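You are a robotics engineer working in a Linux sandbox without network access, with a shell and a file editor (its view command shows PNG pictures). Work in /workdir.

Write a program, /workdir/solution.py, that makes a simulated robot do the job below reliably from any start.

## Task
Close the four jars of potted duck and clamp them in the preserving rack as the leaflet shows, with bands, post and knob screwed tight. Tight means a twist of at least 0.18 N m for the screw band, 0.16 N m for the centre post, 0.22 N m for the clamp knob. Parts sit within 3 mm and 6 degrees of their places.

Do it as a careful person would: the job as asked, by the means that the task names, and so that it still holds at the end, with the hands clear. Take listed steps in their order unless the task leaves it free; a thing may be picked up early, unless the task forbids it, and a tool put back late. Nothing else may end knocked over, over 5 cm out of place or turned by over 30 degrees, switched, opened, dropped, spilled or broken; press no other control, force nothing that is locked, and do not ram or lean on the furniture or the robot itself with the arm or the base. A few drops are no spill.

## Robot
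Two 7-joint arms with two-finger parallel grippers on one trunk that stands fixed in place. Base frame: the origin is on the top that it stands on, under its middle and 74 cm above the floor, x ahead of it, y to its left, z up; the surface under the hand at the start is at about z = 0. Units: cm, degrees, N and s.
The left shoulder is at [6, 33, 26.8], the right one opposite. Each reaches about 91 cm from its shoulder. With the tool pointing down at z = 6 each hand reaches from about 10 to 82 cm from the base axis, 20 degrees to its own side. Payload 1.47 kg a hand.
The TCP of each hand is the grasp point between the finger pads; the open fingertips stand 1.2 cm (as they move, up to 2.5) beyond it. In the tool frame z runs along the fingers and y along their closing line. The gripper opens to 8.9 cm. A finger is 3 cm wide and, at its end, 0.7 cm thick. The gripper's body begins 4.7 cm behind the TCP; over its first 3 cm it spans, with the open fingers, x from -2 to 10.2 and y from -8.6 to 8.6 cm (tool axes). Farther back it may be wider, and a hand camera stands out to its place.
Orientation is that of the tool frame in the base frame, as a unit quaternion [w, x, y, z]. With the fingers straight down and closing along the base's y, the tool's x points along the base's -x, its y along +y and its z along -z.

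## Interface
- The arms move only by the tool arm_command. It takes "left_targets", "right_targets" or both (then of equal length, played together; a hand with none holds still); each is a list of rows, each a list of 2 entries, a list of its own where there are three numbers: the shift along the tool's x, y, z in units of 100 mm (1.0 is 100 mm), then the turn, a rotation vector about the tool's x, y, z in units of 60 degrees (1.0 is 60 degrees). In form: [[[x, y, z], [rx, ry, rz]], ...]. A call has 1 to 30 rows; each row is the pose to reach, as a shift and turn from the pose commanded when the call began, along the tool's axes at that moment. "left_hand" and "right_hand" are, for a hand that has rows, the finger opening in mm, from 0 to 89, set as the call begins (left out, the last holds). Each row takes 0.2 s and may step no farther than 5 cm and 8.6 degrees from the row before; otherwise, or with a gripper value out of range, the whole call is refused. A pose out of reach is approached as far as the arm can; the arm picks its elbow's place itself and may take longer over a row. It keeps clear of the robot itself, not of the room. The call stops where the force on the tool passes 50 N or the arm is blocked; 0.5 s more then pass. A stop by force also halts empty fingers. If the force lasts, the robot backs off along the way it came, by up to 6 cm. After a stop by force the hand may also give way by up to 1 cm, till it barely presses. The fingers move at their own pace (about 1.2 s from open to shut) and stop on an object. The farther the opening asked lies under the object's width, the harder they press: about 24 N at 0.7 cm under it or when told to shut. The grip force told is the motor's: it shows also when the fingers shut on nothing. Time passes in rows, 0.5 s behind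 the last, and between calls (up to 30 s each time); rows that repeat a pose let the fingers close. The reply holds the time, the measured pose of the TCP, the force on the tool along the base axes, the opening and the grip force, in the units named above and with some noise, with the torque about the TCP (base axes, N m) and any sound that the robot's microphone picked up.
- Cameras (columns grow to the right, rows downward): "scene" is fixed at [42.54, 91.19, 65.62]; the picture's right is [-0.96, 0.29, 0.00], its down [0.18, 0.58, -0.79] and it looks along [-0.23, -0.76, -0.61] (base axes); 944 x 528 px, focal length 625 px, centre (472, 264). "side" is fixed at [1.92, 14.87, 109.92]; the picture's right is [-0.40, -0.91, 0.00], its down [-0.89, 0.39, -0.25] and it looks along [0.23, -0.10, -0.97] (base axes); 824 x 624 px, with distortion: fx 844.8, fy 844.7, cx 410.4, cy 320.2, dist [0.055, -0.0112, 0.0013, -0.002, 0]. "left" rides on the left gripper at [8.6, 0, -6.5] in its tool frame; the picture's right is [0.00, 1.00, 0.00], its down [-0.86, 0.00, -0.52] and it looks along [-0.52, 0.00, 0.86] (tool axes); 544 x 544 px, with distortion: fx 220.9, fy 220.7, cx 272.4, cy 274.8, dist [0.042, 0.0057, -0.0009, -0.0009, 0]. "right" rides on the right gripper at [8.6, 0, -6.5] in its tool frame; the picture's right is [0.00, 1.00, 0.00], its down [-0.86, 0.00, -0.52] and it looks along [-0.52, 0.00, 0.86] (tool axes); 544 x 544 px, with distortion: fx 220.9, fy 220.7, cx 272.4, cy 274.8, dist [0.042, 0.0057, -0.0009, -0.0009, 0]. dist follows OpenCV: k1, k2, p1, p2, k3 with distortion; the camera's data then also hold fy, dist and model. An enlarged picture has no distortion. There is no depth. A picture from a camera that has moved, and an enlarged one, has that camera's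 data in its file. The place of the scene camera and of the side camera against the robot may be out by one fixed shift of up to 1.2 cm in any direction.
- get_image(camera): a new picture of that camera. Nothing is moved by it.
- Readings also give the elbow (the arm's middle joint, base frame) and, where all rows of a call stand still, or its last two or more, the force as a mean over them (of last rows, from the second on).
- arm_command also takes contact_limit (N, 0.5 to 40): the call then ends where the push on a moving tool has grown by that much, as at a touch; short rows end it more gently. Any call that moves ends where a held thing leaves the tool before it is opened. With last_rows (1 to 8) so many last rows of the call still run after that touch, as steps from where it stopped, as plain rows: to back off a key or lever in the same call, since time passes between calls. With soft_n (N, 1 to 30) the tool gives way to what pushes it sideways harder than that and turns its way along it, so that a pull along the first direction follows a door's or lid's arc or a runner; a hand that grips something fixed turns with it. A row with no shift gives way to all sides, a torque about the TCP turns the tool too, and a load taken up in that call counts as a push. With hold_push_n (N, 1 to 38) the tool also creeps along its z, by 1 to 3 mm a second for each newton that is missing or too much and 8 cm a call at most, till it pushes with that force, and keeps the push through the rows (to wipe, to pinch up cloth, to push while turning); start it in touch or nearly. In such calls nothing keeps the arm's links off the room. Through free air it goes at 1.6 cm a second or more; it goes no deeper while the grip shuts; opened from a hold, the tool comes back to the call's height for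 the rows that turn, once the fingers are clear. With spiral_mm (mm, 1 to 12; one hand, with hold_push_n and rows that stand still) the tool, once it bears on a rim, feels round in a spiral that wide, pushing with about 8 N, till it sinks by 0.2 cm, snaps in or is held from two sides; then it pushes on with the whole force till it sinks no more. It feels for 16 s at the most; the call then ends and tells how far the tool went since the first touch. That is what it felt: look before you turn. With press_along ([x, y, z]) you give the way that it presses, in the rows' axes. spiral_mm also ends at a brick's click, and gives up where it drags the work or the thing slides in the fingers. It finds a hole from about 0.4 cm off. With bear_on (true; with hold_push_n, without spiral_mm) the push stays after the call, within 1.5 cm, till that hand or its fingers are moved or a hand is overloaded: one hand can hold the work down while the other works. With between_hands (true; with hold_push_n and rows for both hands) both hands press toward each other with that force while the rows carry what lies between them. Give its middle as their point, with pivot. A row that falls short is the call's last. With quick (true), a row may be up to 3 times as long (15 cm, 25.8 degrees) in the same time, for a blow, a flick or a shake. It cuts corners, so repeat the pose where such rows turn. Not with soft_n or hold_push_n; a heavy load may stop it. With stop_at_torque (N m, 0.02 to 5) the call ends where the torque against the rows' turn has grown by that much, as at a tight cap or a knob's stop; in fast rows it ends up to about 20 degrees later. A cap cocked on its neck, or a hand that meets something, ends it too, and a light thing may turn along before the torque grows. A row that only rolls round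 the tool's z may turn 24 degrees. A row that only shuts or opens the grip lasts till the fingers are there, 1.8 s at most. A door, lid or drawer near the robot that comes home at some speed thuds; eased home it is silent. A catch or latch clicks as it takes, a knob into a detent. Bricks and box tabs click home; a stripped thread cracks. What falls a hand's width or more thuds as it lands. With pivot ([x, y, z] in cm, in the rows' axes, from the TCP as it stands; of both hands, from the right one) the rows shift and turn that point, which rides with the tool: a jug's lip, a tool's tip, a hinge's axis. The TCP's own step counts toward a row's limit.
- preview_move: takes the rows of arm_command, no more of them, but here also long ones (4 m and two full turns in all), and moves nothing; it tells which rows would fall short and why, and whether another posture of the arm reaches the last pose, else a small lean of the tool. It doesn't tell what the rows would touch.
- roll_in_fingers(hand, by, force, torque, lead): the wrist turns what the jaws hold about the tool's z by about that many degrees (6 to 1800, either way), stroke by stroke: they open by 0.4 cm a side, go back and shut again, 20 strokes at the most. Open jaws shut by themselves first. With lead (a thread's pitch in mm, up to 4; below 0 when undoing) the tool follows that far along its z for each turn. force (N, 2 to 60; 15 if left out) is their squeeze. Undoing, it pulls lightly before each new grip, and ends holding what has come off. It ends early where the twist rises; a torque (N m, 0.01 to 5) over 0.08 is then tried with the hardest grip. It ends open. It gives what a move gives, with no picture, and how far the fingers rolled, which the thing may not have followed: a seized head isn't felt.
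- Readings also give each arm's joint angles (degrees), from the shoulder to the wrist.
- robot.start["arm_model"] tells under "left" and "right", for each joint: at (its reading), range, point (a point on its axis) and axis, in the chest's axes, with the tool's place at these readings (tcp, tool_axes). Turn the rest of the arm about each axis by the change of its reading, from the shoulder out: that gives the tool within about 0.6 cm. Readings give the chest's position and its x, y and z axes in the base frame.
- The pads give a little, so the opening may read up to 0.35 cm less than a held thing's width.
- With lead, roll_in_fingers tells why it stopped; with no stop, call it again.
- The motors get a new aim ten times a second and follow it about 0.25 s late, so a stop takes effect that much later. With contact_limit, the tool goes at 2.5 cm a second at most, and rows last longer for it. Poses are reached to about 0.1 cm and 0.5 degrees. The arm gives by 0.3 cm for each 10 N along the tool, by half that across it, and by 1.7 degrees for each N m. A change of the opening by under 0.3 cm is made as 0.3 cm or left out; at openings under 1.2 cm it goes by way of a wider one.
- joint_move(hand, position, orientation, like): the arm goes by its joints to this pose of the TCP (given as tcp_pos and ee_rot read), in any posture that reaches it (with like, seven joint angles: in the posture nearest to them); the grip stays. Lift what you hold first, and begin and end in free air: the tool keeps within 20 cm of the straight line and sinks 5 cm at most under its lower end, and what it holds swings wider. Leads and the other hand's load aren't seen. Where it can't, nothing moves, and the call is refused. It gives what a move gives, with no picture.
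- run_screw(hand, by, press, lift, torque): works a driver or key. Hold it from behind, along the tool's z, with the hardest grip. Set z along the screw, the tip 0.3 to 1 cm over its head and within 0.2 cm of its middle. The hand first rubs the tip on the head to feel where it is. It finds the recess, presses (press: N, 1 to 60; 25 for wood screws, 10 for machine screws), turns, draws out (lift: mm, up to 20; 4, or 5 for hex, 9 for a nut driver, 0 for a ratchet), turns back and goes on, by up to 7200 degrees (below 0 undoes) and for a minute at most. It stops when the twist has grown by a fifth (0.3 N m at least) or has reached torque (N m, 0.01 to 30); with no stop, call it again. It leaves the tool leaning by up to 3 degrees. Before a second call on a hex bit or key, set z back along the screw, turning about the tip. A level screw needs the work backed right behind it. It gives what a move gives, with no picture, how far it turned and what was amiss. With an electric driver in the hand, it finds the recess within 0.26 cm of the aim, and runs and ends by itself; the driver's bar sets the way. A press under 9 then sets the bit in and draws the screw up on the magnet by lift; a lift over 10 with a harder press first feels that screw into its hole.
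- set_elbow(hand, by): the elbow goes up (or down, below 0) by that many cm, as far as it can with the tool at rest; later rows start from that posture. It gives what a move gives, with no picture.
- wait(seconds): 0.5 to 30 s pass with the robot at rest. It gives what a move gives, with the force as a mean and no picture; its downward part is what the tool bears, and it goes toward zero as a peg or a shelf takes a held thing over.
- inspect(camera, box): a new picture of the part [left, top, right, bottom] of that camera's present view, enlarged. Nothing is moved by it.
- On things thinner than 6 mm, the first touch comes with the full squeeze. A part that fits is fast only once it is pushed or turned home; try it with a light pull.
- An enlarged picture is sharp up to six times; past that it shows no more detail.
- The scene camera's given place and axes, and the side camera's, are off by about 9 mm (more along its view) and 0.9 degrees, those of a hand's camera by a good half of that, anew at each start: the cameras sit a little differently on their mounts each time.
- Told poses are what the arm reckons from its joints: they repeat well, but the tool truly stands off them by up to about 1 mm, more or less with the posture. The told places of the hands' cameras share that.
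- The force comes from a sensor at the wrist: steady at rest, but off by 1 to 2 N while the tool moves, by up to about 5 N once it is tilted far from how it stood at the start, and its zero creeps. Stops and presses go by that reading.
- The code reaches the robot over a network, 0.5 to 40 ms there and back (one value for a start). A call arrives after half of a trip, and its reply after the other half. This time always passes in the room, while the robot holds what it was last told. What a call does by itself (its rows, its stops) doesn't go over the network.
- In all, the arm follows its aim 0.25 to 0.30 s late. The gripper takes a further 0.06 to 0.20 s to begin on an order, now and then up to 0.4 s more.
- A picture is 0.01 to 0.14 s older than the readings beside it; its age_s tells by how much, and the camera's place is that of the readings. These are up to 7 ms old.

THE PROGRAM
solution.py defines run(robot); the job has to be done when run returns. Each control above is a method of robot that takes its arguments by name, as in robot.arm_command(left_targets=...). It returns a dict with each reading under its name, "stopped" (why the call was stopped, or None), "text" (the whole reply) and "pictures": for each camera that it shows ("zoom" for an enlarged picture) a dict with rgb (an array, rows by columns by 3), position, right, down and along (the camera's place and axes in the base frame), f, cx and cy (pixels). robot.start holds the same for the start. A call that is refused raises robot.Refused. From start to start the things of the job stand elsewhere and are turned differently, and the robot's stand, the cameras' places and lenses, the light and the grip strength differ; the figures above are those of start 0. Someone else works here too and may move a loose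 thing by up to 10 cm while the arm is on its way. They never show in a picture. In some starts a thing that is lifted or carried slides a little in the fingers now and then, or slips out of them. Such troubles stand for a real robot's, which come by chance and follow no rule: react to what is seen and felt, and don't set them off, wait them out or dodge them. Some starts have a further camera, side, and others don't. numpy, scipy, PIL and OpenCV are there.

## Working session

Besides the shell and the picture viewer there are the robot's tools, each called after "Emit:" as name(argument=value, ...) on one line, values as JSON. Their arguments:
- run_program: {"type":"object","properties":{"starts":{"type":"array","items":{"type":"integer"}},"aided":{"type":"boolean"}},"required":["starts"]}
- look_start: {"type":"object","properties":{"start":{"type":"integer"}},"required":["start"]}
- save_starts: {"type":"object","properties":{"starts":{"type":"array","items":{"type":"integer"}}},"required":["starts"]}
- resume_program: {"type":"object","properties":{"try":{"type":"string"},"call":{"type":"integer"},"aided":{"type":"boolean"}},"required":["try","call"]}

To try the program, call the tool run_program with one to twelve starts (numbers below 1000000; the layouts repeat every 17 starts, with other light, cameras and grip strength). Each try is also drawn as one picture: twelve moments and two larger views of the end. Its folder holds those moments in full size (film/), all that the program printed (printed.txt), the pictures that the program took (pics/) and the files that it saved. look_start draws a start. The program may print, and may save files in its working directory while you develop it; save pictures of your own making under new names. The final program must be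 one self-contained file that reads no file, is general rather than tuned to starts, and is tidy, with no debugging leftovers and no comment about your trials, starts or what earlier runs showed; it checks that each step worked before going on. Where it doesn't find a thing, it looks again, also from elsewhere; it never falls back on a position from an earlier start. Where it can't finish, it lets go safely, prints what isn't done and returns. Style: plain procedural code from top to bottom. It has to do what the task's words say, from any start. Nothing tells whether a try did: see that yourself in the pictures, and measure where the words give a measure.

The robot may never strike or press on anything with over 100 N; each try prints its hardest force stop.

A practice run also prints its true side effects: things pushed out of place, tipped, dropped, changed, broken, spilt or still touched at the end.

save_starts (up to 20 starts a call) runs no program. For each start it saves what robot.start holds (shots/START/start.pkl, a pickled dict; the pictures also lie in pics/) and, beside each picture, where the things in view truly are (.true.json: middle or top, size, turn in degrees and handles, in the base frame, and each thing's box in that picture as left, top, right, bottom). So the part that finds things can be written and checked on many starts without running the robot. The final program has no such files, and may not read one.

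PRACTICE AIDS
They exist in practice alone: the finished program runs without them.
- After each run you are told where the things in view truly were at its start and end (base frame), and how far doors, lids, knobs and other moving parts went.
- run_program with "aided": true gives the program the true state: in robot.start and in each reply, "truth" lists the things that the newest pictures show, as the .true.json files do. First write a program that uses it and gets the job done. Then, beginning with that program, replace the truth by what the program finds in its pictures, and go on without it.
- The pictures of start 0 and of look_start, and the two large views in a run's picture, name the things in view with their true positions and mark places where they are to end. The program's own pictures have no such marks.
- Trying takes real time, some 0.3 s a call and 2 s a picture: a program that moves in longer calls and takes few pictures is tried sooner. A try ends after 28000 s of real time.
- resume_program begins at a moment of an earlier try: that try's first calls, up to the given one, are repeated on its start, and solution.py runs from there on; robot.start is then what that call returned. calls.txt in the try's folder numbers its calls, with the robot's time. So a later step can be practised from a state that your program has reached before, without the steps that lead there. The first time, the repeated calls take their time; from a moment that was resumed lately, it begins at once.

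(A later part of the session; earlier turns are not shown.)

```bash
cd /workdir; sed -n 520,1020p solution.py
```

```text
    points, tangents = [], []
    for x, y, radius, height in looks.get("circles", []):
        angles = np.linspace(0, 2 * np.pi, int(min(4 + 16 * radius, 44)), endpoint=False) + 0.7 * height
        points.append(np.stack([x + radius * np.cos(angles), y + radius * np.sin(angles), 0 * angles + height], 1))
        tangents.append(np.stack([-np.sin(angles), np.cos(angles), 0 * angles], 1))
    lines = list(looks.get("lines", []))
    for radius, low, high in looks.get("walls", []):
        if norm(eye[:2]) > 1.5 * radius:
            for angle in np.arctan2(eye[Y], eye[X]) + np.array([-1, 1]) * np.arccos(radius / norm(eye[:2])):
                lines.append([(radius * np.cos(angle), radius * np.sin(angle), height) for height in (low, high)])
    for start, end in np.array(lines):
        points.append(np.linspace(start, end, int(min(3 + 2.5 * norm(end - start), 42)))[1:-1])
        tangents.append(np.tile((end - start) / norm(end - start), (len(points[-1]), 1)))
    points, tangents = np.concatenate(points), np.concatenate(tangents)
    rays, shown = eye - points + 1e-6, np.ones(len(points), bool)
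    for x, y, inner, outer, low, high in looks.get("opaque", []):
        reach = (np.linspace(low + 0.02, high - 0.02, 24)[:, None] - points[:, Z]) / rays[:, Z]
        radius = norm(points[:, :2] + reach[..., None] * rays[:, :2] - (x, y), axis=2)
        shown &= ~((reach > 0) & (reach < 1) & (radius > inner + 0.03) & (radius < outer - 0.03)).any(0)
    return points[shown], tangents[shown]


def support(view, poses, edges, slack):
    """For each pose, the share of an outline that lies on edges of the picture, within slack pixels."""
    points, tangents = edges
    at = pixels(view, poses, points)
    course = pixels(view, poses, points + 0.05 * tangents) - at
    direction = np.rint(np.arctan2(course[..., 1], course[..., 0]) / np.pi * DIRECTIONS).astype(int) % DIRECTIONS
    height, width = view["rgb"].shape[:2]
    column, row = np.clip(at[..., 0], 0, width - 1).astype(int), np.clip(at[..., 1], 0, height - 1).astype(int)
    inside = (column > 0) & (column < width - 1) & (row > 0) & (row < height - 1)
    return (inside / (1 + (view["distances"][direction, row, column].astype(np.float32) / slack) ** 2)).mean(-1)


def fit(view, kind, pose, spread, tries=3, rounds=28):
    """The pose near a guess at which a thing's outline suits the picture best, and how well it does.

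    spread tells how uncertain the guess is, as shifts of its top face and turns about it.
    """
    spread = np.maximum(spread, 1e-4)
    pivot = up(LOOKS[kind]["face"][1])
    scale = view["f"] / max((inv(view["pose"]) @ pose @ pivot)[Z, 3], 5)
    random = np.random.default_rng(0)
    results = []
    for attempt in range(tries):
        mean, cover, found = np.zeros(6), np.diag(spread ** 2), pose
        if attempt % 3 == 1:
            cover[3:5, 3:5] *= 0.01
        coarse = max(spread[X] * scale * (0.2 if attempt % 3 == 2 else 0.5), 2)
        for k, slack in enumerate(np.geomspace(coarse, 1.5, rounds)):
            if k % 7 == 0:
                edges = outline(LOOKS[kind], (inv(found) @ view["pose"])[:3, 3])
            steps = random.multivariate_normal(mean, cover, 240, check_valid="ignore")
            scores = support(view, pose @ pivot @ nudge(steps) @ inv(pivot), edges, slack)
            scores -= 0.005 * ((steps / spread) ** 2).sum(1)
            best = steps[np.argsort(-scores)[:30]]
            cover = 0.3 * cover + 0.7 * (best - mean).T @ (best - mean) / len(best)
            mean = best.mean(0)
            found = pose @ pivot @ nudge(mean) @ inv(pivot)
        results.append((float(support(view, found, edges, 2)) - 0.005 * ((mean / spread) ** 2).sum(), attempt, found))
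    score, _, found = max(results)
    return found, score


def colour_suits(view, kind, poses):
    """Whether the face that shows at each pose has the colour of that kind of thing."""
    kind = "seal" if kind == "lid" and (poses[..., Z, Z] < 0).all() else kind
    radius, height = SEAL if kind == "seal" else LOOKS[kind]["face"]
    if kind in ("band", "knob") and (np.abs(poses[..., Z, Z]) < 0.5).all():
        radius, height = 1, PARTS[kind]["at"]
    ring = carry(turned(np.arange(0, 360, 45)), np.array([[radius, 0, height]]))[:, 0]
    at = pixels(view, poses, np.r_[ring, [[0, 0, height]]])
    at = np.clip(at, 0, np.array(view["rgb"].shape[1::-1]) - 1).astype(int)
    samples = view["rgb"][at[..., 1], at[..., 0]] + 1.0
    red, green, blue = np.moveaxis(np.median(samples[..., :-1, :], -2), -1, 0)
    hole = samples[..., -1, :].sum(-1) / (red + green + blue)
    grey = (green > 0.8 * red) & (green < 1.2 * red) & (blue > 0.75 * green)
    return {"jar": (green > 0.75 * red) & (blue < 0.86 * green) & (blue > 0.25 * green),
            "lid": (green > 0.9 * red) & (blue > 0.76 * green) & (green > 80),
            "seal": (green < 0.68 * red) & (blue < 0.45 * red),
            "band": (blue < 0.45 * green) | ((red > 235) & (hole < 0.8)),
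            "knob": (green < 0.5 * red) | ((red > 200) & (green < 0.85 * red) & (blue > 0.85 * green)),
            "post": grey, "cross": grey}.get(kind, red > 0)


def doubt(kind, shift, tilt):
    tilt = min(tilt, 1) if kind in ("rack", "leaflet") else tilt
    return [shift, shift, shift, tilt, tilt, 3 * (kind in ("rack", "cross", "leaflet"))]


def evidence(view, kind, pose, score):
    """How many more points of an outline lie on edges of the picture than off them."""
    return (2 * score - 1) * len(outline(LOOKS[kind], (inv(pose) @ view["pose"])[:3, 3])[0])


def refit(view, kind, pose, shift):
    """Fits a thing that may be tilted, starting from a guess, from that guess set level and from it turned over."""
    face = up(LOOKS[kind]["face"][1])
    guesses = (pose, levelled(pose @ face) @ inv(face))
    best = max((fit(view, kind, guess, doubt(kind, shift, 10)) for guess in guesses), key=lambda each: each[1])
    if "middle" in LOOKS[kind]:
        over = fit(view, kind, best[0] @ up(2 * LOOKS[kind]["middle"]) @ turned(180, Y), doubt(kind, 0.3, 10))
        if over[1] > max(PARTS[kind]["sure"], best[1] - 0.1):
            best = max(best, over, key=lambda each: evidence(view, kind, *each))
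    return best


def candidates(view, kind, stances):
    """Poses that a thing of a kind may have in a wide view, each with its score.

    stances are the poses in which it may rest over a spot of the table.
    """
    looks = LOOKS[kind]
    keyed = kind in ("rack", "cross")
    rims = dict(circles=[circle for circle in looks["circles"] if circle[:2] == (0, 0)]) if keyed else looks
    xs, ys = np.arange(42 if kind == "leaflet" else -9, 66, 0.35), np.arange(-60, 84, 0.35)
    spots = np.stack(np.meshgrid(xs, ys, 0, indexing="ij"), -1)[:, :, 0]
    face = stances[0] @ up(looks["face"][1])
    at = pixels(view, up(face[Z, 3]), spots)
    inside = ((at > 5) & (at < np.array(view["rgb"].shape[1::-1]) - 5)).all(2)
    slack = 0.25 * view["f"] / (view["pose"] - face)[Z, 3]
    scores = np.zeros((len(stances),) + inside.shape, np.float32)
    for stance, plane in zip(stances, scores):
        edges = [each[::2] for each in outline(rims, (inv(stance) @ up(50))[:3, 3])]
        plane[inside] = np.concatenate([support(view, poses, edges, slack) * colour_suits(view, kind, poses)
                                        for poses in np.array_split(frame(spots[inside]) @ stance, 30)])
    likeliest, scores = np.asarray(stances)[scores.argmax(0)], scores.max(0)
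    peaks = (scores == cv2.dilate(scores, np.ones((9, 9)))) & (scores > 0.35)
    count = 1 if kind in ("rack", "leaflet") else PARTS[kind]["count"] + 8
    found = []
    for pose in (frame(spots[peaks]) @ likeliest[peaks])[np.argsort(-scores[peaks])[:count]]:
        poses = pose @ turned(np.arange(-45, 45, 3.0) if keyed else np.zeros(1))
        pose = poses[support(view, poses, outline(looks, (inv(pose) @ view["pose"])[:3, 3]), slack).argmax()]
        found.append(fit(view, kind, pose, doubt(kind, 0.6, 12), rounds=21))
    return sorted(found, key=lambda each: -each[1])


# ---------------------------------------------------------------- finding things

def known(kind, fitted=False):
    return [thing for thing in things if thing["kind"] == kind and thing["fitted"] == fitted]


def forget(*gone):
    things[:] = [thing for thing in things if not any(thing is each for each in gone)]


def covers(view, thing, point):
    """Whether a point lies, in a view, in front of or behind a thing."""
    ray = point - view["pose"][:3, 3]
    body = PARTS[thing["kind"]]["body"]
    for radius, low, high in body[-1:] if thing["kind"] == "cross" else body:
        axis = carry(thing["pose"], np.linspace([0, 0, low], [0, 0, high], 6)) - view["pose"][:3, 3]
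        if norm(np.cross(axis, ray / norm(ray)), axis=1).min() < radius + 0.3:
            return True
    return False


def printed(point):
    """Whether a point lies on or behind the leaflet, whose drawings look like the parts."""
    spots = [inv(leaflet["pose"]) @ np.r_[point, 1] for leaflet in known("leaflet")]
    return any(spot[X] > -0.5 and abs(spot[Y]) < 22 for spot in spots)


def new_thing(kind, pose, score):
    return dict(kind=kind, pose=pose, score=score, fitted=False, tight=False, lost=False, failures=[])


def look_around(hand, kinds):
    """Enters the things of these kinds that a hand's camera sees from where it is."""
    wide = wide_view(hand)
    for kind in kinds:
        for pose, score in candidates(wide, kind, [up(0 if kind in ("rack", "leaflet") else 0.45)]):
            thing = new_thing(kind, pose, score)
            same = [each for each in things if each["kind"] == kind and norm(top(each) - top(thing)) < 3]
            hidden = kind != "rack" and any(covers(wide, each, top(thing)) for each in things
                                            if each["kind"] not in (kind, "rack") and each["score"] > score - 0.1)
            if score < 0.45 or hidden or any(each["fitted"] or each["score"] > 0.7 for each in same):
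                continue
            if kind != "leaflet":
                if printed(top(thing)):
                    continue
                view = close_view(hand, kind, pose)
                thing["pose"], thing["score"] = refit(view, kind, pose, 0.4)
                if not colour_suits(view, kind, thing["pose"]) or abs(thing["pose"][Z, 3] - 0.5) > 2:
                    continue
            if thing["score"] > max([PARTS[kind]["sure"]] + [each["score"] for each in same]):
                forget(*same)
                things.append(thing)
        spare = PARTS[kind]["count"] - len(known(kind, fitted=True))
        forget(*sorted(known(kind), key=lambda each: -each["score"])[spare:])


def lookouts():
    """Tool poses that overlook the table: first from above, then from lower down and aslant."""
    high = [("left", 16), ("left", 58), ("right", 2), ("right", -20)]
    low = [("left", 38, 30, 60), ("left", 32, 60, -40), ("right", 40, -18, -50), ("right", 22, -6, 20)]
    return ([(hand, pointing([23, y, 44], 0, 14)) for hand, y in high]
            + [(hand, pointing([x, y, 32], yaw, 5)) for hand, x, y, yaw in low])


def missing(kinds):
    return [kind for kind in kinds if len(known(kind)) + len(known(kind, fitted=True)) < PARTS[kind]["count"]]


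def survey(kinds):
    """Looks from one place after another till all the things of these kinds are known."""
    for hand, pose in lookouts():
        if not missing(kinds):
            return
        if bring(hand, rest_posture(hand, pose)):
            look_around(hand, kinds)


def landings(kind):
    """Groups of stances in which a part may come to rest after a fall."""
    radius, height = PARTS[kind]["body"][0][0], PARTS[kind]["body"][-1][2]
    ways = [frame(), up(height) @ turned(180, Y)] if "fallen" in LOOKS[kind] else [frame()]
    levels = {"jar": (0.7,), "post": (0.7,), "knob": (1, 10)}.get(kind, (1, 7.8))
    lying = turned(np.arange(0, 360, 10)) @ up(radius + 0.5) @ turned(90, Y) @ up(-height / 2)
    return [[up(level) @ way] for level in levels for way in ways] + [lying] * (kind not in ("lid", "cross"))


def on_its_side(thing):
    return 60 < lean(thing["pose"]) < 120


def perched(kind, pose):
    """Whether a part is too high up to lie on the table."""
    return centre_of(kind, pose)[Z] > PARTS[kind]["body"][-1][2] / 2 + 3.5


def entered(kind, pose):
    """Whether a part of a kind is already known to be at a pose."""
    return any(norm(centre_of(kind, thing["pose"]) - centre_of(kind, pose)) < 3
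               for thing in things if thing["kind"] == kind)


def could_lie(hand, kind, pose):
    """Whether a lost part could be at a pose: in free room, low down unless something bears it, and not edge-on."""
    centre, height = centre_of(kind, pose), PARTS[kind]["body"][-1][2]
    bearers = known("jar") + known("jar", fitted=True) + known("cross", fitted=True)
    borne = any(norm((thing["pose"][:3, 3] - centre)[:2]) < 4 for thing in bearers)
    crown = np.array([[[*centre[:2], centre[Z] + min(0.4 * height, 1), 0.2]]])
    eye = (inv(pose) @ tool(hand) @ rig["lens"][hand])[:3, 3]
    return (not entered(kind, pose) and crowding(crown, obstacles(hand), 1)[0] < BLOCKED
            and (borne or not perched(kind, pose)) and not printed(centre)
            and (kind != "lid" or abs(eye[Z]) > 0.45 * norm(eye)))


def look_for(hand, kind):
    """What a hand's camera sees that may be a lost part of a kind, however it lies."""
    wide = wide_view(hand)
    hints = [hint for stances in landings(kind) for hint in candidates(wide, kind, stances)
             if hint[1] > 0.45 and could_lie(hand, kind, hint[0])]
    finds = []
    for guess, _ in sorted(hints, key=lambda hint: -hint[1])[:8]:
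        view = close_view(hand, kind, guess)
        pose, score = refit(view, kind, guess, 0.5)
        if score > PARTS[kind]["sure"] and colour_suits(view, kind, pose) and could_lie(hand, kind, pose):
            likelihood = 0.07 * (lean(pose) > 120) - 0.12 * perched(kind, pose) - 0.003 * abs(askew(pose))
            finds.append(new_thing(kind, pose, score + likelihood))
    return finds


def enter(finds, least):
    """Enters the best finds that have more than a least score, for as long as parts are missing."""
    for find in sorted(finds, key=lambda each: -each["score"]):
        if find["score"] > least and missing([find["kind"]]) and not entered(find["kind"], find["pose"]):
            things.append(find)


def search(hand, kind):
    """Finds parts that have been moved or have fallen, looking from where a hand is and then from elsewhere.

    Those of the kind that lay on their side are looked for anew, since they may have rolled on.
    """
    forget(*filter(on_its_side, known(kind)))
    rise(hand)
    glide(hand, up(HOVER + 7 - tool(hand)[Z, 3]) @ tool(hand))
    finds = look_for(hand, kind)
    for hand, pose in lookouts():
        enter(finds, 0.72)
        if missing([kind]) and bring(hand, rest_posture(hand, pose)):
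            finds += look_for(hand, kind)
    enter(finds, 0)


def calibrate(hand, rack):
    """Finds how a hand's camera truly sits on its mount, from views of the rack all round the tool's axis."""
    around = obstacles(hand)
    heading = bearing(SHOULDER[hand], rack["pose"][:3, 3])
    for pitch in (0, 20, 40):
        aim = pointing(rack["pose"][:3, 3], heading, pitch)
        poses = [aim @ turned(roll) @ frame([-aside, 0, -distance])
                 for roll, aside, distance in ((-135, 0, 17), (-45, 0, 22), (45, 0, 17), (135, 0, 22), (80, 6, 20))]
        plans = [best_way(hand, [[pose]], WIDEST, around) for pose in poses]
        if all(cost < 15 for cost, _, _ in plans):
            break
    cameras, sights = [], []
    for _, _, joints in plans:
        if joints and bring(hand, joints[0]):
            view = close_view(hand, "rack", rack["pose"])
            pose, score = fit(view, "rack", rack["pose"], [0.7, 0.7, 0.7, 1.5, 1.5, 2], rounds=35)
            if score > 0.55:
                cameras.append(view["pose"] @ inv(rig["mount"][hand]))
                sights.append(inv(view["pose"]) @ pose)
    if len(sights) < 4:
        return False
    corners = np.array([(x, y, PLATE) for x in (-7, 7) for y in (-7, 7)])

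    def errors(step):
        points = carry(np.array(cameras) @ nudge(step) @ np.array(sights), corners)
        return np.r_[(points - points.mean(0)).ravel(), (points[..., Z] - PLATE).ravel(), 0.04 * step]

    solution = least_squares(errors, np.zeros(6), loss="soft_l1", f_scale=0.05)
    if np.abs(solution.fun).max() > 0.25:
        return False
    rig["mount"][hand] = nudge(solution.x)
    rack["pose"] = levelled(cameras[0] @ rig["mount"][hand] @ sights[0])
    rack["pose"][Z, 3] = 0
    return True


def take_stock():
    """Calibrates both hand cameras on the rack and finds all the parts."""
    for hand in SIDE:
        for _ in range(3):
            survey(["rack"])
            if missing(["rack"]):
                raise RuntimeError("the rack is not to be seen")
            if calibrate(hand, known("rack")[0]):
                break
            forget(known("rack")[0])
        else:
            raise RuntimeError(f"the {hand} camera could not be calibrated")
    for hand, pose in lookouts()[:4]:
        if bring(hand, rest_posture(hand, pose)):
            look_around(hand, [kind for kind in LOOKS if kind != "rack"])
    survey(list(LOOKS))


# ---------------------------------------------------------------- taking hold

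def grips(kind, pitch):
    """The tool poses, in a part's frame, that hold it at a pitch, as deep as the table under it allows."""
    part = PARTS[kind]
    from_below = min(part["bite"], part["body"][-1][2] - part["at"] - 0.15)
    bite = np.interp(abs(pitch), (0, 45, 90, 180), (part["bite"], part["bite"] / 2, 0.7, from_below))
    yaws = np.arange(0, 360, 90 if kind == "cross" else 15)
    return turned(yaws) @ pointing([0, 0, part["at"]], 0, pitch) @ up(bite - finger_length(part["width"]))


def steep(thing, grip):
    """Whether a grip is so far from a part's top that the hand could not set it in its place."""
    return 180 - lean(grip) > PARTS[thing["kind"]]["slant"] + 20


def standoff(kind):
    """From a grip back to where the fingertips are clear of the part."""
    part = PARTS[kind]
    return up(part["at"] - part["bite"] - part["body"][-1][2] - 1.5)


def shunned(hand, thing, poses):
    """A cost for tool poses that are like those in which a hand has failed with a thing."""
    cost = np.zeros(len(poses))
    for failed in [pose for each, pose in thing["failures"] if each == hand]:
        angles = Rotation.from_matrix((inv(failed) @ poses)[:, :3, :3]).magnitude()
        cost += 1.5 + 5 * np.exp(-(angles / 0.6) ** 2)
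    return cost


def fail(hand, thing, pose):
    thing["failures"].append((hand, pose))
    return False


def plan_hold(hand, thing, pitch, roll=0):
    """The best way for a hand to take hold of a thing at a pitch: its cost, the grip and the posture to start in.

    A fallen post may be gripped less deeply, since the edge of the rack or of a mat can stop the fingertips.
    """
    kind = thing["kind"]
    holds = grips(kind, pitch)
    bias = np.full(len(holds), 0.15 * min(abs(pitch), 180 - abs(pitch)))
    if kind == "post" and on_its_side(thing):
        holds = np.concatenate([holds, holds @ up(-0.35)])
        bias = np.r_[bias + 7, bias] if thing["failures"] else np.r_[bias, bias + 7]
    inner = thing["pose"] @ holds
    outer = inner @ standoff(kind)
    bias += shunned(hand, thing, inner)
    cost, index, joints = best_way(hand, np.stack([hovering(outer), outer, inner], 1), PARTS[kind]["width"] + 1.6,
                                   obstacles(hand, [thing]), bias, roll)
    return (cost, holds[index], joints[0]) if joints else (np.inf, None, None)


def plan_release(hand, thing, grip, goal):
    """The best way to bring a held thing to a goal: its cost, the goal as turned for it and the posture to start in."""
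    kind = thing["kind"]
    goals = goal @ turned(np.arange(0, 360, 90 if kind == "cross" else 15))
    ways = np.stack([hovering(goals @ grip), up(PARTS[kind]["entry"] + 1.5) @ goals @ grip, goals @ grip], 1)
    cost, index, joints = best_way(hand, ways, PARTS[kind]["width"] + 1.2, obstacles(hand, [thing]),
                                   shunned(hand, thing, ways[:, -1]))
    return (cost, goals[index], joints[0]) if joints else (np.inf, None, None)


def plan_passing(giver, thing, grip):
    """The best way to pass a held part to the other hand, which takes it from its top with the fingers crosswise.

    Returns the cost, the giver's posture, the taker's grip and the taker's posture to start in.
    """
    width, taker = PARTS[thing["kind"]]["width"], OTHER[giver]
    takes = np.array([take for take in grips(thing["kind"], 0) if abs(take[:3, Y] @ grip[:3, Y]) < 0.13])
    around = obstacles(giver, [thing])
    best = (np.inf, None, None, None)
    for tilt in (90, 60, 30, 0):
        poses = frame(MEETING) @ turned(SIDE[giver] * tilt, X) @ turned(np.arange(0, 360, 30))
        for pose in poses[lean(poses @ grip) > 82]:
            cost, _, giving = best_way(giver, [[pose @ grip @ up(-8), pose @ grip]], width, around)
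            if giving and cost < best[0]:
                more, index, taking = best_way(taker, np.stack([pose @ takes @ up(-9), pose @ takes], 1), width + 1.6,
                                               obstacles(taker, [thing], giving[1]))
                if taking and cost + more < best[0]:
                    best = (cost + more, giving[1], takes[index], taking[0])
    return best


def choose_hold(thing, goal):
    """The best hand, grip and starting posture for a thing that is to be carried to a goal, with their cost.

    Where no grip takes it straight there with ease, the grip may be one to pass it on or to set it down with.
    """
    best = (np.inf, None)
    for pitch in PITCHES:
        for hand in SIDE:
            if abs(pitch) <= PARTS[thing["kind"]]["slant"] and 0.15 * abs(pitch) < best[0] - 3:
                cost, grip, joints = plan_hold(hand, thing, pitch)
                if cost < best[0]:
                    cost += plan_release(hand, thing, grip, goal)[0]
                if cost < best[0]:
                    best = (cost, (hand, grip, joints))
    if best[0] > DETOUR:
        for pitch in PITCHES:
            for hand in SIDE:
                cost, grip, joints = plan_hold(hand, thing, pitch)
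                if cost + DETOUR < best[0] and steep(thing, grip):
                    cost += min(plan_passing(hand, thing, grip)[0], DETOUR)
                if cost + DETOUR < best[0]:
                    best = (cost + DETOUR, (hand, grip, joints))
    return best


def sight(hand, thing, tilt=False):
    """Measures anew where a thing stands, from close by; tells whether it is there."""
    kind = thing["kind"]
    view = close_view(hand, kind, thing["pose"])
    if tilt:
        pose, score = refit(view, kind, thing["pose"], 0.3)
    elif thing["fitted"] or kind == "rack":
        pose, score = fit(view, kind, thing["pose"], np.multiply(doubt(kind, 0.3, 0), [1, 1, 0.1, 0, 0, 0.3]))
    else:
        pose, score = fit(view, kind, thing["pose"], doubt(kind, 0.5, 0))
    if score > PARTS[kind]["sure"] - 0.15:
        thing["pose"] = pose
    return score > PARTS[kind]["sure"] - 0.15


def gripping(hand, kind):
    return -0.45 < rig["now"][hand + "_finger_gap"] - PARTS[kind]["width"] < 0.3


def close_in(hand, thing, grip):
    """Brings the open fingers from a hover round a thing, looking at it on the way; tells whether they got there."""
    kind, planned = thing["kind"], thing["pose"] @ grip
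    set_gap(hand, PARTS[kind]["width"] + 1.6)
    for near in (False, True):
        thing["lost"] = not sight(hand, thing, tilt=near and not thing["fitted"])
        if thing["lost"] or apart(planned, thing["pose"] @ grip, 1.5, 7):
            return False
        over = thing["pose"] @ grip @ standoff(kind)
        if glide(hand, over, 1, contact_limit=6) or apart(tool(hand), over, 1, 4):
            return fail(hand, thing, planned)
    glide(hand, thing["pose"] @ grip, 0.3, contact_limit=5)
    if apart(tool(hand), thing["pose"] @ grip, 0.35, 3):
        glide(hand, thing["pose"] @ grip @ standoff(kind), 1)
        return fail(hand, thing, planned)
    return True


def reach_for(hand, thing, grip, joints):
    return close_in(hand, thing, grip) if bring(hand, joints) else fail(hand, thing, thing["pose"] @ grip)


def let_go(hand, kind):
    """Opens the fingers and draws them back from a part."""
    set_gap(hand, PARTS[kind]["width"] + 1.2)
    rig["held"][hand] = None
    glide(hand, tool(hand) @ standoff(kind), 1)
```

```bash
cd /workdir; sed -n 1020,1502p solution.py
```

```text
def holding(hand):
    """Measures how the held part sits in the fingers; tells whether it is still there."""
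    thing, grip = rig["held"][hand]
    kind = thing["kind"]
    if gripping(hand, kind):
        across = bearing((0, 0), grip[:3, Y]) - 90
        square = turned(90 * round(across / 90) if kind == "cross" else across)
        guess = tool(hand) @ inv(grip) @ square
        play = [0.4, 0.08, 0.4, 1.5, 8, 3 * (kind == "cross")]
        pose, score = fit(close_view(hand, kind, guess, 1), kind, guess, play)
        if score > 0.3:
            rig["held"][hand] = (thing, square @ inv(pose) @ tool(hand))
        return True
    rig["held"][hand] = None
    thing["lost"] = True
    return False


def pick_up(hand, thing, grip, joints):
    if not reach_for(hand, thing, grip, joints):
        return False
    unladen = rig["now"][hand + "_wrist_force"][Z]
    set_gap(hand, PARTS[thing["kind"]]["width"] - 0.8)
    if not gripping(hand, thing["kind"]):
        fail(hand, thing, tool(hand))
        let_go(hand, thing["kind"])
        return False
    rig["held"][hand] = (thing, grip)
    glide(hand, up(2) @ tool(hand), 0.5)
    if unladen - rig["now"][hand + "_wrist_force"][Z] > HEAVY:
        glide(hand, up(-2) @ tool(hand), 0.5)
        let_go(hand, thing["kind"])
        return fail(hand, thing, thing["pose"] @ grip)
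    rise(hand)
    return holding(hand)


def held_pose(hand):
    return tool(hand) @ inv(rig["held"][hand][1])


def pass_over(giver):
    """Passes a part that is held from below or from the side to the other hand; tells whether that holds it."""
    thing, grip = rig["held"][giver]
    kind, taker, lying = thing["kind"], OTHER[giver], thing["pose"]
    _, giving, take, taking = plan_passing(giver, thing, grip)
    arrived = giving is not None and bring(giver, giving)
    if not (holding(giver) and arrived):
        return False
    thing["pose"] = held_pose(giver)
    if travel(taker, taking) and close_in(taker, thing, take):
        set_gap(taker, PARTS[kind]["width"] - 0.8)
        if gripping(taker, kind):
            rig["held"][taker] = (thing, take)
    thing["pose"] = lying
    empty = giver if rig["held"][taker] else taker
    let_go(empty, kind)
    glide(empty, tool(empty) @ up(-6), 2)
    return holding(OTHER[empty]) and empty == giver


def clear_spots(thing, aside):
    """Places on the table with room for a part, the nearest to where it lay first, but at least aside from there."""
    spots = thing["pose"][:2, 3] + np.mgrid[-40:41:4, -60:61:4].reshape(2, -1).T
    free = (np.abs(spots[:, X] - 31) < 13) & (np.abs(spots[:, Y] - 15) < 50)
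    free &= norm(spots - thing["pose"][:2, 3], axis=1) >= aside
    for other in things:
        if other is not thing and PARTS[other["kind"]]["body"]:
            reach = PARTS[other["kind"]]["body"][0][0] + PARTS[thing["kind"]]["body"][0][0]
            free &= norm(spots - other["pose"][:2, 3], axis=1) > reach + 1.5
    return sorted(spots[free], key=lambda spot: norm(spot - thing["pose"][:2, 3]))[:60]


def put_down(hand, aside=0):
    """Sets the held part down on a clear spot, upright if the grip allows."""
    thing, grip = rig["held"][hand]
    body = PARTS[thing["kind"]]["body"]
    stance = levelled(thing["pose"]) if steep(thing, grip) else frame()
    height = 1 + np.interp(lean(stance), (0, 90, 180), (0, body[0][0], body[-1][2]))
    fail(hand, thing, thing["pose"] @ grip)
    goals = [frame([*spot, height], stance[:3, :3]) for spot in clear_spots(thing, aside)]
    plans = (plan_release(hand, thing, grip, goal) for goal in goals)
    for _, goal, joints in islice((plan for plan in plans if plan[0] < np.inf), 3):
        if bring(hand, joints):
            glide(hand, up(1.5) @ goal @ grip, 1.5, contact_limit=5)
            break
    for _ in range(8):
        if not gripping(hand, thing["kind"]) or glide(hand, up(-3) @ tool(hand), 0.1, contact_limit=4):
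            break
    thing["pose"], thing["lost"] = held_pose(hand), not gripping(hand, thing["kind"])
    let_go(hand, thing["kind"])


def spare_grips(kind):
    """Other grips on a lying part, with their width: the post by its stud, any other by its two ends."""
    radius, _, length = PARTS[kind]["body"][-1]
    if kind == "post":
        width, at, bite, rolls, asides = 2 * radius, length - 1.2, 0.8, (90, 270), (0,)
    else:
        width, at, bite, rolls, asides = length, length / 2, 1.4, (0, 180), (-1.5, 1.5)
    grip = turned(np.arange(0, 360, 15)) @ frame([0, bite - radius - finger_length(width), at], spin(X, -90))
    return np.concatenate([grip @ turned(roll) @ frame([aside, 0, 0]) for roll in rolls for aside in asides]), width


def draw_out(thing):
    """Lifts a part that lies hemmed in on its side a little and moves it into the open; tells whether it did."""
    if not on_its_side(thing):
        return False
    holds, width = spare_grips(thing["kind"])
    spine = np.linspace((0, 0, 0, 0.4), (0, 0, PARTS[thing["kind"]]["body"][-1][2], 0.4), 5)
    inner, lift, plans = thing["pose"] @ holds, (0, 0, 1.5), []
    for hand in SIDE:
        around = obstacles(hand, [thing])
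        for pull in spin(Z, np.arange(0, 360, 30)) @ (8, 0, 0):
            shifts = frame([(0, 0, 6), pull + (0, 0, 0.2), pull / 2 + lift, (0, 0, 0)])
            ways = np.stack([hovering(inner), *(shift @ inner for shift in shifts)], 1)
            brushing = crowding(placed(shifts[1:3] @ thing["pose"], spine)[None], around, 2)
            plans.append((*best_way(hand, ways, width + 1.6, around, brushing), hand, pull))
    _, index, joints, hand, pull = min(plans, key=lambda each: each[0])
    if not (joints and bring(hand, joints[0])):
        return False
    set_gap(hand, width + 1.6)
    if glide(hand, up(3) @ inner[index], 1, contact_limit=6) or not sight(hand, thing, tilt=True):
        return False
    if glide(hand, thing["pose"] @ holds[index], 0.3, contact_limit=5):
        return False
    set_gap(hand, max(width - 1.2, 0))
    for shift, limit in ((lift, 10), (pull, 6), (np.negative(lift), 4)):
        glide(hand, frame(shift) @ tool(hand), 0.3, contact_limit=limit)
    set_gap(hand, width + 1.6)
    return True


def make_room(thing):
    """Sets aside the nearest loose part that hems a thing in and can itself be gripped."""
    def distance(other):
        return norm(centre_of(other["kind"], other["pose"]) - centre_of(thing["kind"], thing["pose"]))

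    loose = [other for other in things if "width" in PARTS[other["kind"]] and not other["fitted"]]
    for other in sorted(loose, key=distance)[1:]:
        plan = choose_hold(other, other["pose"])[1] if distance(other) < 11 else None
        if plan:
            hand, grip, joints = plan
            if pick_up(hand, other, grip, joints):
                put_down(hand, aside=12)
            if other["lost"]:
                forget(other)
            return


# ---------------------------------------------------------------- putting parts in place

def lower_onto(hand, goal):
    """Lowers the held part from just over its seat till it bears; tells whether it went home."""
    part = PARTS[rig["held"][hand][0]["kind"]]
    grip = rig["held"][hand][1]
    for _ in range(2):
        glide(hand, goal @ up(part["entry"] + 0.4) @ grip, 0.5, contact_limit=5)
    seated = goal[Z, 3] + part["rest"]
    for push in (4, 7):
        glide(hand, goal @ up(-0.2) @ grip, 0.1, contact_limit=push)
        if held_pose(hand)[Z, 3] < seated + 0.2:
            return True
    steer(hand, np.zeros((3, 6)), hold_push_n=6, spiral_mm=3, press_along=(-tool(hand)[Z, :3]).tolist())
    return held_pose(hand)[Z, 3] < seated + 0.3


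def set_on(hand, seat, offset):
    """Carries the held part to its place on a seat and lets it go there; tells whether it sits."""
    thing = rig["held"][hand][0]
    kind = thing["kind"]
    for _ in range(3):
        _, goal, joints = plan_release(hand, thing, rig["held"][hand][1], seat["pose"] @ offset)
        if goal is None:
            return False
        turned_offset = inv(seat["pose"]) @ goal
        arrived = bring(hand, joints)
        if not holding(hand):
            return False
        if not arrived:
            fail(hand, thing, goal @ rig["held"][hand][1])
            continue
        seat["lost"] = not sight(hand, seat)
        if seat["lost"]:
            return False
        goal = seat["pose"] @ turned_offset
        glide(hand, goal @ up(PARTS[kind]["entry"] + 1.5) @ rig["held"][hand][1], 1.5, contact_limit=6)
        if not holding(hand):
            return False
        if lower_onto(hand, goal):
            resting = goal @ up(PARTS[kind]["rest"])
            drag = (held_pose(hand) - resting)[:3, 3] * (1, 1, 0)
            let_go(hand, kind)
            thing["pose"] = frame(drag) @ resting
            thing["lost"] = not sight(hand, thing, tilt=True)
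            thing["fitted"] = not thing["lost"] and not apart(thing["pose"], frame(drag) @ resting, 0.5, 4)
            if thing["fitted"]:
                thing["pose"] = resting
            seat["lost"] = norm(drag) > 0.4
            return thing["fitted"]
        fail(hand, thing, goal @ rig["held"][hand][1])
        rise(hand)
        if not holding(hand):
            return False
    return False


def find_rack_again():
    """Looks for the rack anew and takes what is fitted to it along to where it stands now."""
    rack = known("rack")[0]
    forget(rack)
    survey(["rack"])
    if missing(["rack"]):
        raise RuntimeError("the rack is not to be seen")
    found = known("rack")[0]
    forget(found)
    things.append(rack)
    poses = levelled(found["pose"]) @ turned(np.arange(0, 360, 90))
    poses[:, Z, 3] = 0
    shift = poses[np.argmax(poses[:, :3, X] @ rack["pose"][:3, X])] @ inv(rack["pose"])
    for thing in things:
        if thing["fitted"] or thing is rack:
            thing["pose"], thing["lost"] = shift @ thing["pose"], False


def next_parts(kind, goal):
    """The loose parts of a kind to choose from: first any that lie at the goal, last those elsewhere in the rack."""
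    def within(distance, pose):
        return [thing for thing in known(kind) if norm((centre_of(kind, thing["pose"]) - pose[:3, 3])[:2]) < distance]

    in_rack = [id(thing) for thing in within(9, known("rack")[0]["pose"])]
    return within(7, goal) or [thing for thing in known(kind) if id(thing) not in in_rack] or known(kind)


def install(kind, seat, offset):
    """Fetches a part of a kind and sets it on a seat."""
    hand, fresh_starts = "left", 4
    for _ in range(14):
        if missing([kind]):
            search(hand, kind)
        goal = seat["pose"] @ offset
        resting = goal @ up(PARTS[kind]["rest"])
        for thing in known(kind):
            if kind != "cross" and norm((thing["pose"] - resting)[:3, 3]) < 0.45 and lean(thing["pose"]) < 5:
                thing["pose"], thing["fitted"] = resting, True
                return thing
        plans = [(*choose_hold(thing, goal), thing) for thing in next_parts(kind, goal)]
        _, plan, thing = min(plans, key=lambda each: each[0], default=(np.inf, None, None))
        if fresh_starts and (plan is None or on_its_side(thing) and len(thing["failures"]) > 3):
            fresh_starts -= 1
            if thing and not draw_out(thing):
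                make_room(thing)
            forget(*known(kind))
            continue
        if plan is None:
            raise RuntimeError(f"no {kind} is to be seen within reach")
        hand, grip, joints = plan
        if pick_up(hand, thing, grip, joints) and steep(thing, grip):
            pass_over(hand)
            hand = OTHER[hand] if rig["held"][OTHER[hand]] else hand
        done = rig["held"][hand] and not steep(*rig["held"][hand]) and set_on(hand, seat, offset)
        if rig["held"][hand]:
            put_down(hand)
        if seat["lost"]:
            find_rack_again()
        if done:
            return thing
        if thing["lost"]:
            forget(thing)
    raise RuntimeError(f"the {kind} could not be put in its place")


# ---------------------------------------------------------------- screwing

def reach_to_turn(thing, roll):
    """Brings a hand's open fingers round a fitted part, along its axis; returns the hand and the grip."""
    for _ in range(5):
        plans = [(*plan_hold(hand, thing, 0, roll), hand) for hand in SIDE]
        _, grip, joints, hand = min(plans, key=lambda each: each[0])
        if grip is not None and reach_for(hand, thing, grip, joints):
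            return hand, grip
        if thing["lost"]:
            find_rack_again()
    raise RuntimeError(f"the {thing['kind']} cannot be reached to screw it")


def gone_down(hand, thing, home):
    """Lets go of a part that has been turned and looks whether it sits at its home."""
    let_go(hand, thing["kind"])
    thing["pose"] = home
    down = sight(hand, thing, tilt=True) and lean(thing["pose"]) < 4 and thing["pose"][Z, 3] < home[Z, 3] + 0.22
    thing["pose"] = frame(thing["pose"][:3, 3], home[:3, :3])
    return down


def twist_felt(hand, thing):
    """The torque on a hand about a thing's upright axis, in N m."""
    lever = (tool(hand)[:3, 3] - thing["pose"][:3, 3]) / 100
    return (rig["now"][hand + "_ft_torque"] + np.cross(lever, rig["now"][hand + "_wrist_force"]))[Z]


def twist_tight(hand, thing):
    """Turns a part in small steps till the wrist feels that it is tight; tells whether it did.

    It aims well above the twist asked for, and settles for less only where the fingers slip.
    """
    part, start, most = PARTS[thing["kind"]], tool(hand), 0
    step = as_step(inv(start) @ thing["pose"] @ turned(-2) @ inv(thing["pose"]) @ start)
    for _ in range(12):
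        steer(hand, np.zeros((3, 6)))
        slack, before = twist_felt(hand, thing), most
        set_gap(hand, part["width"] - 0.8)
        for _ in range(STROKE // 2):
            steer(hand, [step] * 4)
            most = max(most, twist_felt(hand, thing) - slack)
            if most > 1.45 * part["tight"]:
                return True
        if most == before > 1.15 * part["tight"]:
            return True
        set_gap(hand, part["width"] + 1)
        glide(hand, start)
    return most > part["tight"]


def screw_home(thing):
    """Screws the post or the knob down till it is tight."""
    kind, part = thing["kind"], PARTS[thing["kind"]]
    height = thing["pose"][Z, 3] - part["rest"]
    for _ in range(3):
        hand, _ = reach_to_turn(thing, 90)
        for _ in range(5):
            if order("roll_in_fingers", hand=hand, by=1800, force=15, torque=1.2 * part["tight"], lead=1):
                break
        home = up(height - thing["pose"][Z, 3]) @ thing["pose"]
        turn_back(hand)
        tight = twist_tight(hand, thing)
        thing["tight"] = gone_down(hand, thing, home) and tight
        if thing["tight"]:
            return
    raise RuntimeError(f"the {kind} does not screw down tight")


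def turn_back(hand):
    """Rolls the open hand back, if its last joint has no room for a stroke."""
    room = JOINT_HIGH[6] - JOINT_SIGN[hand][6] * rig["now"][hand + "_joint angles"][6]
    if room < 2 * STROKE:
        glide(hand, tool(hand) @ turned(-2 * STROKE))


def run_down(band):
    """Spins a band down its thread, pressing on it so that the jar stands still."""
    part = PARTS["band"]
    height = band["pose"][Z, 3] - part["rest"]
    for _ in range(3):
        hand, grip = reach_to_turn(band, 180)
        home = up(height - band["pose"][Z, 3]) @ band["pose"]
        for left in np.linspace(band["pose"][Z, 3] - height, 0, 4)[:3]:
            glide(hand, up(left) @ home @ grip, 0.5)
            set_gap(hand, part["width"] - 0.8)
            steer(hand, [(0, 0, 0, 0, 0, max(angle, 0)) for angle in range(-24, 181, 12)], hold_push_n=8)
            set_gap(hand, part["width"] + 1)
            glide(hand, up(0.25) @ tool(hand))
            steer(hand, [(0, 0, 0, 0, 0, -angle) for angle in range(20, 181, 20)])
        if gone_down(hand, band, home):
            return
    raise RuntimeError("a band does not run down its thread")


def plan_tightening(rack, jar, band):
    """Chooses a hand that holds a jar from the side and a grip for the other hand on its band."""
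    best = (np.inf, None)
    outward = bearing(rack["pose"][:3, 3], jar["pose"][:3, 3])
    for holder, twister in OTHER.items():
        beside = obstacles(holder, [jar])
        for heading in outward + 180 + np.arange(-70, 71, 10):
            hold = pointing((jar["pose"] @ up(3.7))[:3, 3], heading, 75) @ up(-1.2)
            way = [hovering(hold @ up(-7)), hold @ up(-7), hold @ up(-3.5), hold]
            cost, _, holder_joints = best_way(holder, [way], 7.2, beside, shunned(holder, jar, hold[None]),
                                              limit=min(best[0], BLOCKED))
            if not holder_joints:
                continue
            start = frame(band["pose"][:3, 3], spin(Z, heading + STROKE / 2))
            inner = start @ np.array([grips("band", pitch)[0] for pitch in (0, -15, -30)])
            outer = inner @ standoff("band")
            ways = np.stack([hovering(outer), outer, start @ turned(-STROKE) @ inv(start) @ inner, inner], 1)
            around, bias = obstacles(twister, [jar, band], holder_joints[1]), (0, 2, 4) + shunned(twister, band, inner)
            more, index, twister_joints = best_way(twister, ways, 6.3, around, bias, STROKE)
            if twister_joints and cost + more < best[0]:
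                grip = inv(band["pose"]) @ inner[index]
                best = (cost + more, (holder, inv(band["pose"]) @ hold, holder_joints[0], grip, twister_joints[0]))
    return best[1]


def steady(hand, band, hold):
    """Takes hold of a band's jar from a hover beside it; tells whether it did."""
    set_gap(hand, 7.2)
    if glide(hand, band["pose"] @ hold @ up(-7), 1.5, contact_limit=8):
        return False
    band["lost"] = not sight(hand, band)
    if band["lost"] or glide(hand, band["pose"] @ hold @ up(-5), 1, contact_limit=8):
        return False
    glide(hand, band["pose"] @ hold, 0.4, contact_limit=6)
    if apart(tool(hand), band["pose"] @ hold, 0.8, 4):
        return False
    set_gap(hand, PARTS["jar"]["width"] - 0.8)
    return gripping(hand, "jar")


def tighten(rack, jar, band):
    """Tightens a band with one hand while the other holds its jar."""
    for _ in range(5):
        plan = plan_tightening(rack, jar, band)
        if plan is None:
            break
        holder, hold, holder_joints, grip, twister_joints = plan
        twister = OTHER[holder]
        if bring(holder, holder_joints):
            if steady(holder, band, hold):
                if travel(twister, twister_joints) and close_in(twister, band, grip):
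                    tight = twist_tight(twister, band)
                    band["tight"] = gone_down(twister, band, band["pose"]) and tight
                park(twister)
            set_gap(holder, 7.2)
            if tool(holder)[Z, 3] < HOVER / 2:
                glide(holder, band["pose"] @ hold @ up(-7), 1)
            rise(holder)
        if band["tight"]:
            return
        fail(holder, jar, band["pose"] @ hold)
        if band["lost"]:
            find_rack_again()
    raise RuntimeError("a band cannot be tightened")


# ---------------------------------------------------------------- the job

def begin(robot):
    things.clear()
    rig.update(robot=robot, now=robot.start, held=dict.fromkeys(SIDE), mount=dict.fromkeys(SIDE, frame()))
    rig["lens"] = {hand: inv(tool(hand)) @ camera_pose(robot.start["pictures"][hand]) for hand in SIDE}
    rig["parked"] = {hand: rest_posture(hand, pointing([28, 74 * side, 36], 62 * side)) for hand, side in SIDE.items()}


def assemble():
    take_stock()
    rack = known("rack")[0]
    post = install("post", rack, up(PLATE))
    screw_home(post)
    jars = [install("jar", rack, frame([x, y, PLATE])) for x, y in RINGS]
    lids = [install("lid", jar, up(6.56)) for jar in jars]
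    bands = []
    for lid in lids:
        bands.append(install("band", lid, up(-0.51)))
        run_down(bands[-1])
    for jar, band in zip(jars, bands):
        tighten(rack, jar, band)
    post["pose"] = frame(post["pose"][:3, 3], rack["pose"][:3, :3])
    cross = install("cross", post, up(8.14))
    screw_home(install("knob", cross, up(1.8)))


def report():
    """Prints what is not done."""
    for kind in ("post", "jar", "lid", "band", "cross", "knob"):
        fitted = known(kind, fitted=True)
        if len(fitted) < PARTS[kind]["count"]:
            print(f"Not done: {PARTS[kind]['count'] - len(fitted)} x {kind} not in place.")
        if "tight" in PARTS[kind] and not all(thing["tight"] for thing in fitted):
            print(f"Not done: {sum(not thing['tight'] for thing in fitted)} x {kind} not screwed tight.")


def run(robot):
    begin(robot)
    try:
        assemble()
    except (RuntimeError, robot.Refused) as trouble:
        print(f"Stopped: {trouble}.")
    for hand in SIDE:
        if rig["held"][hand]:
            put_down(hand)
        park(hand)
    report()
```

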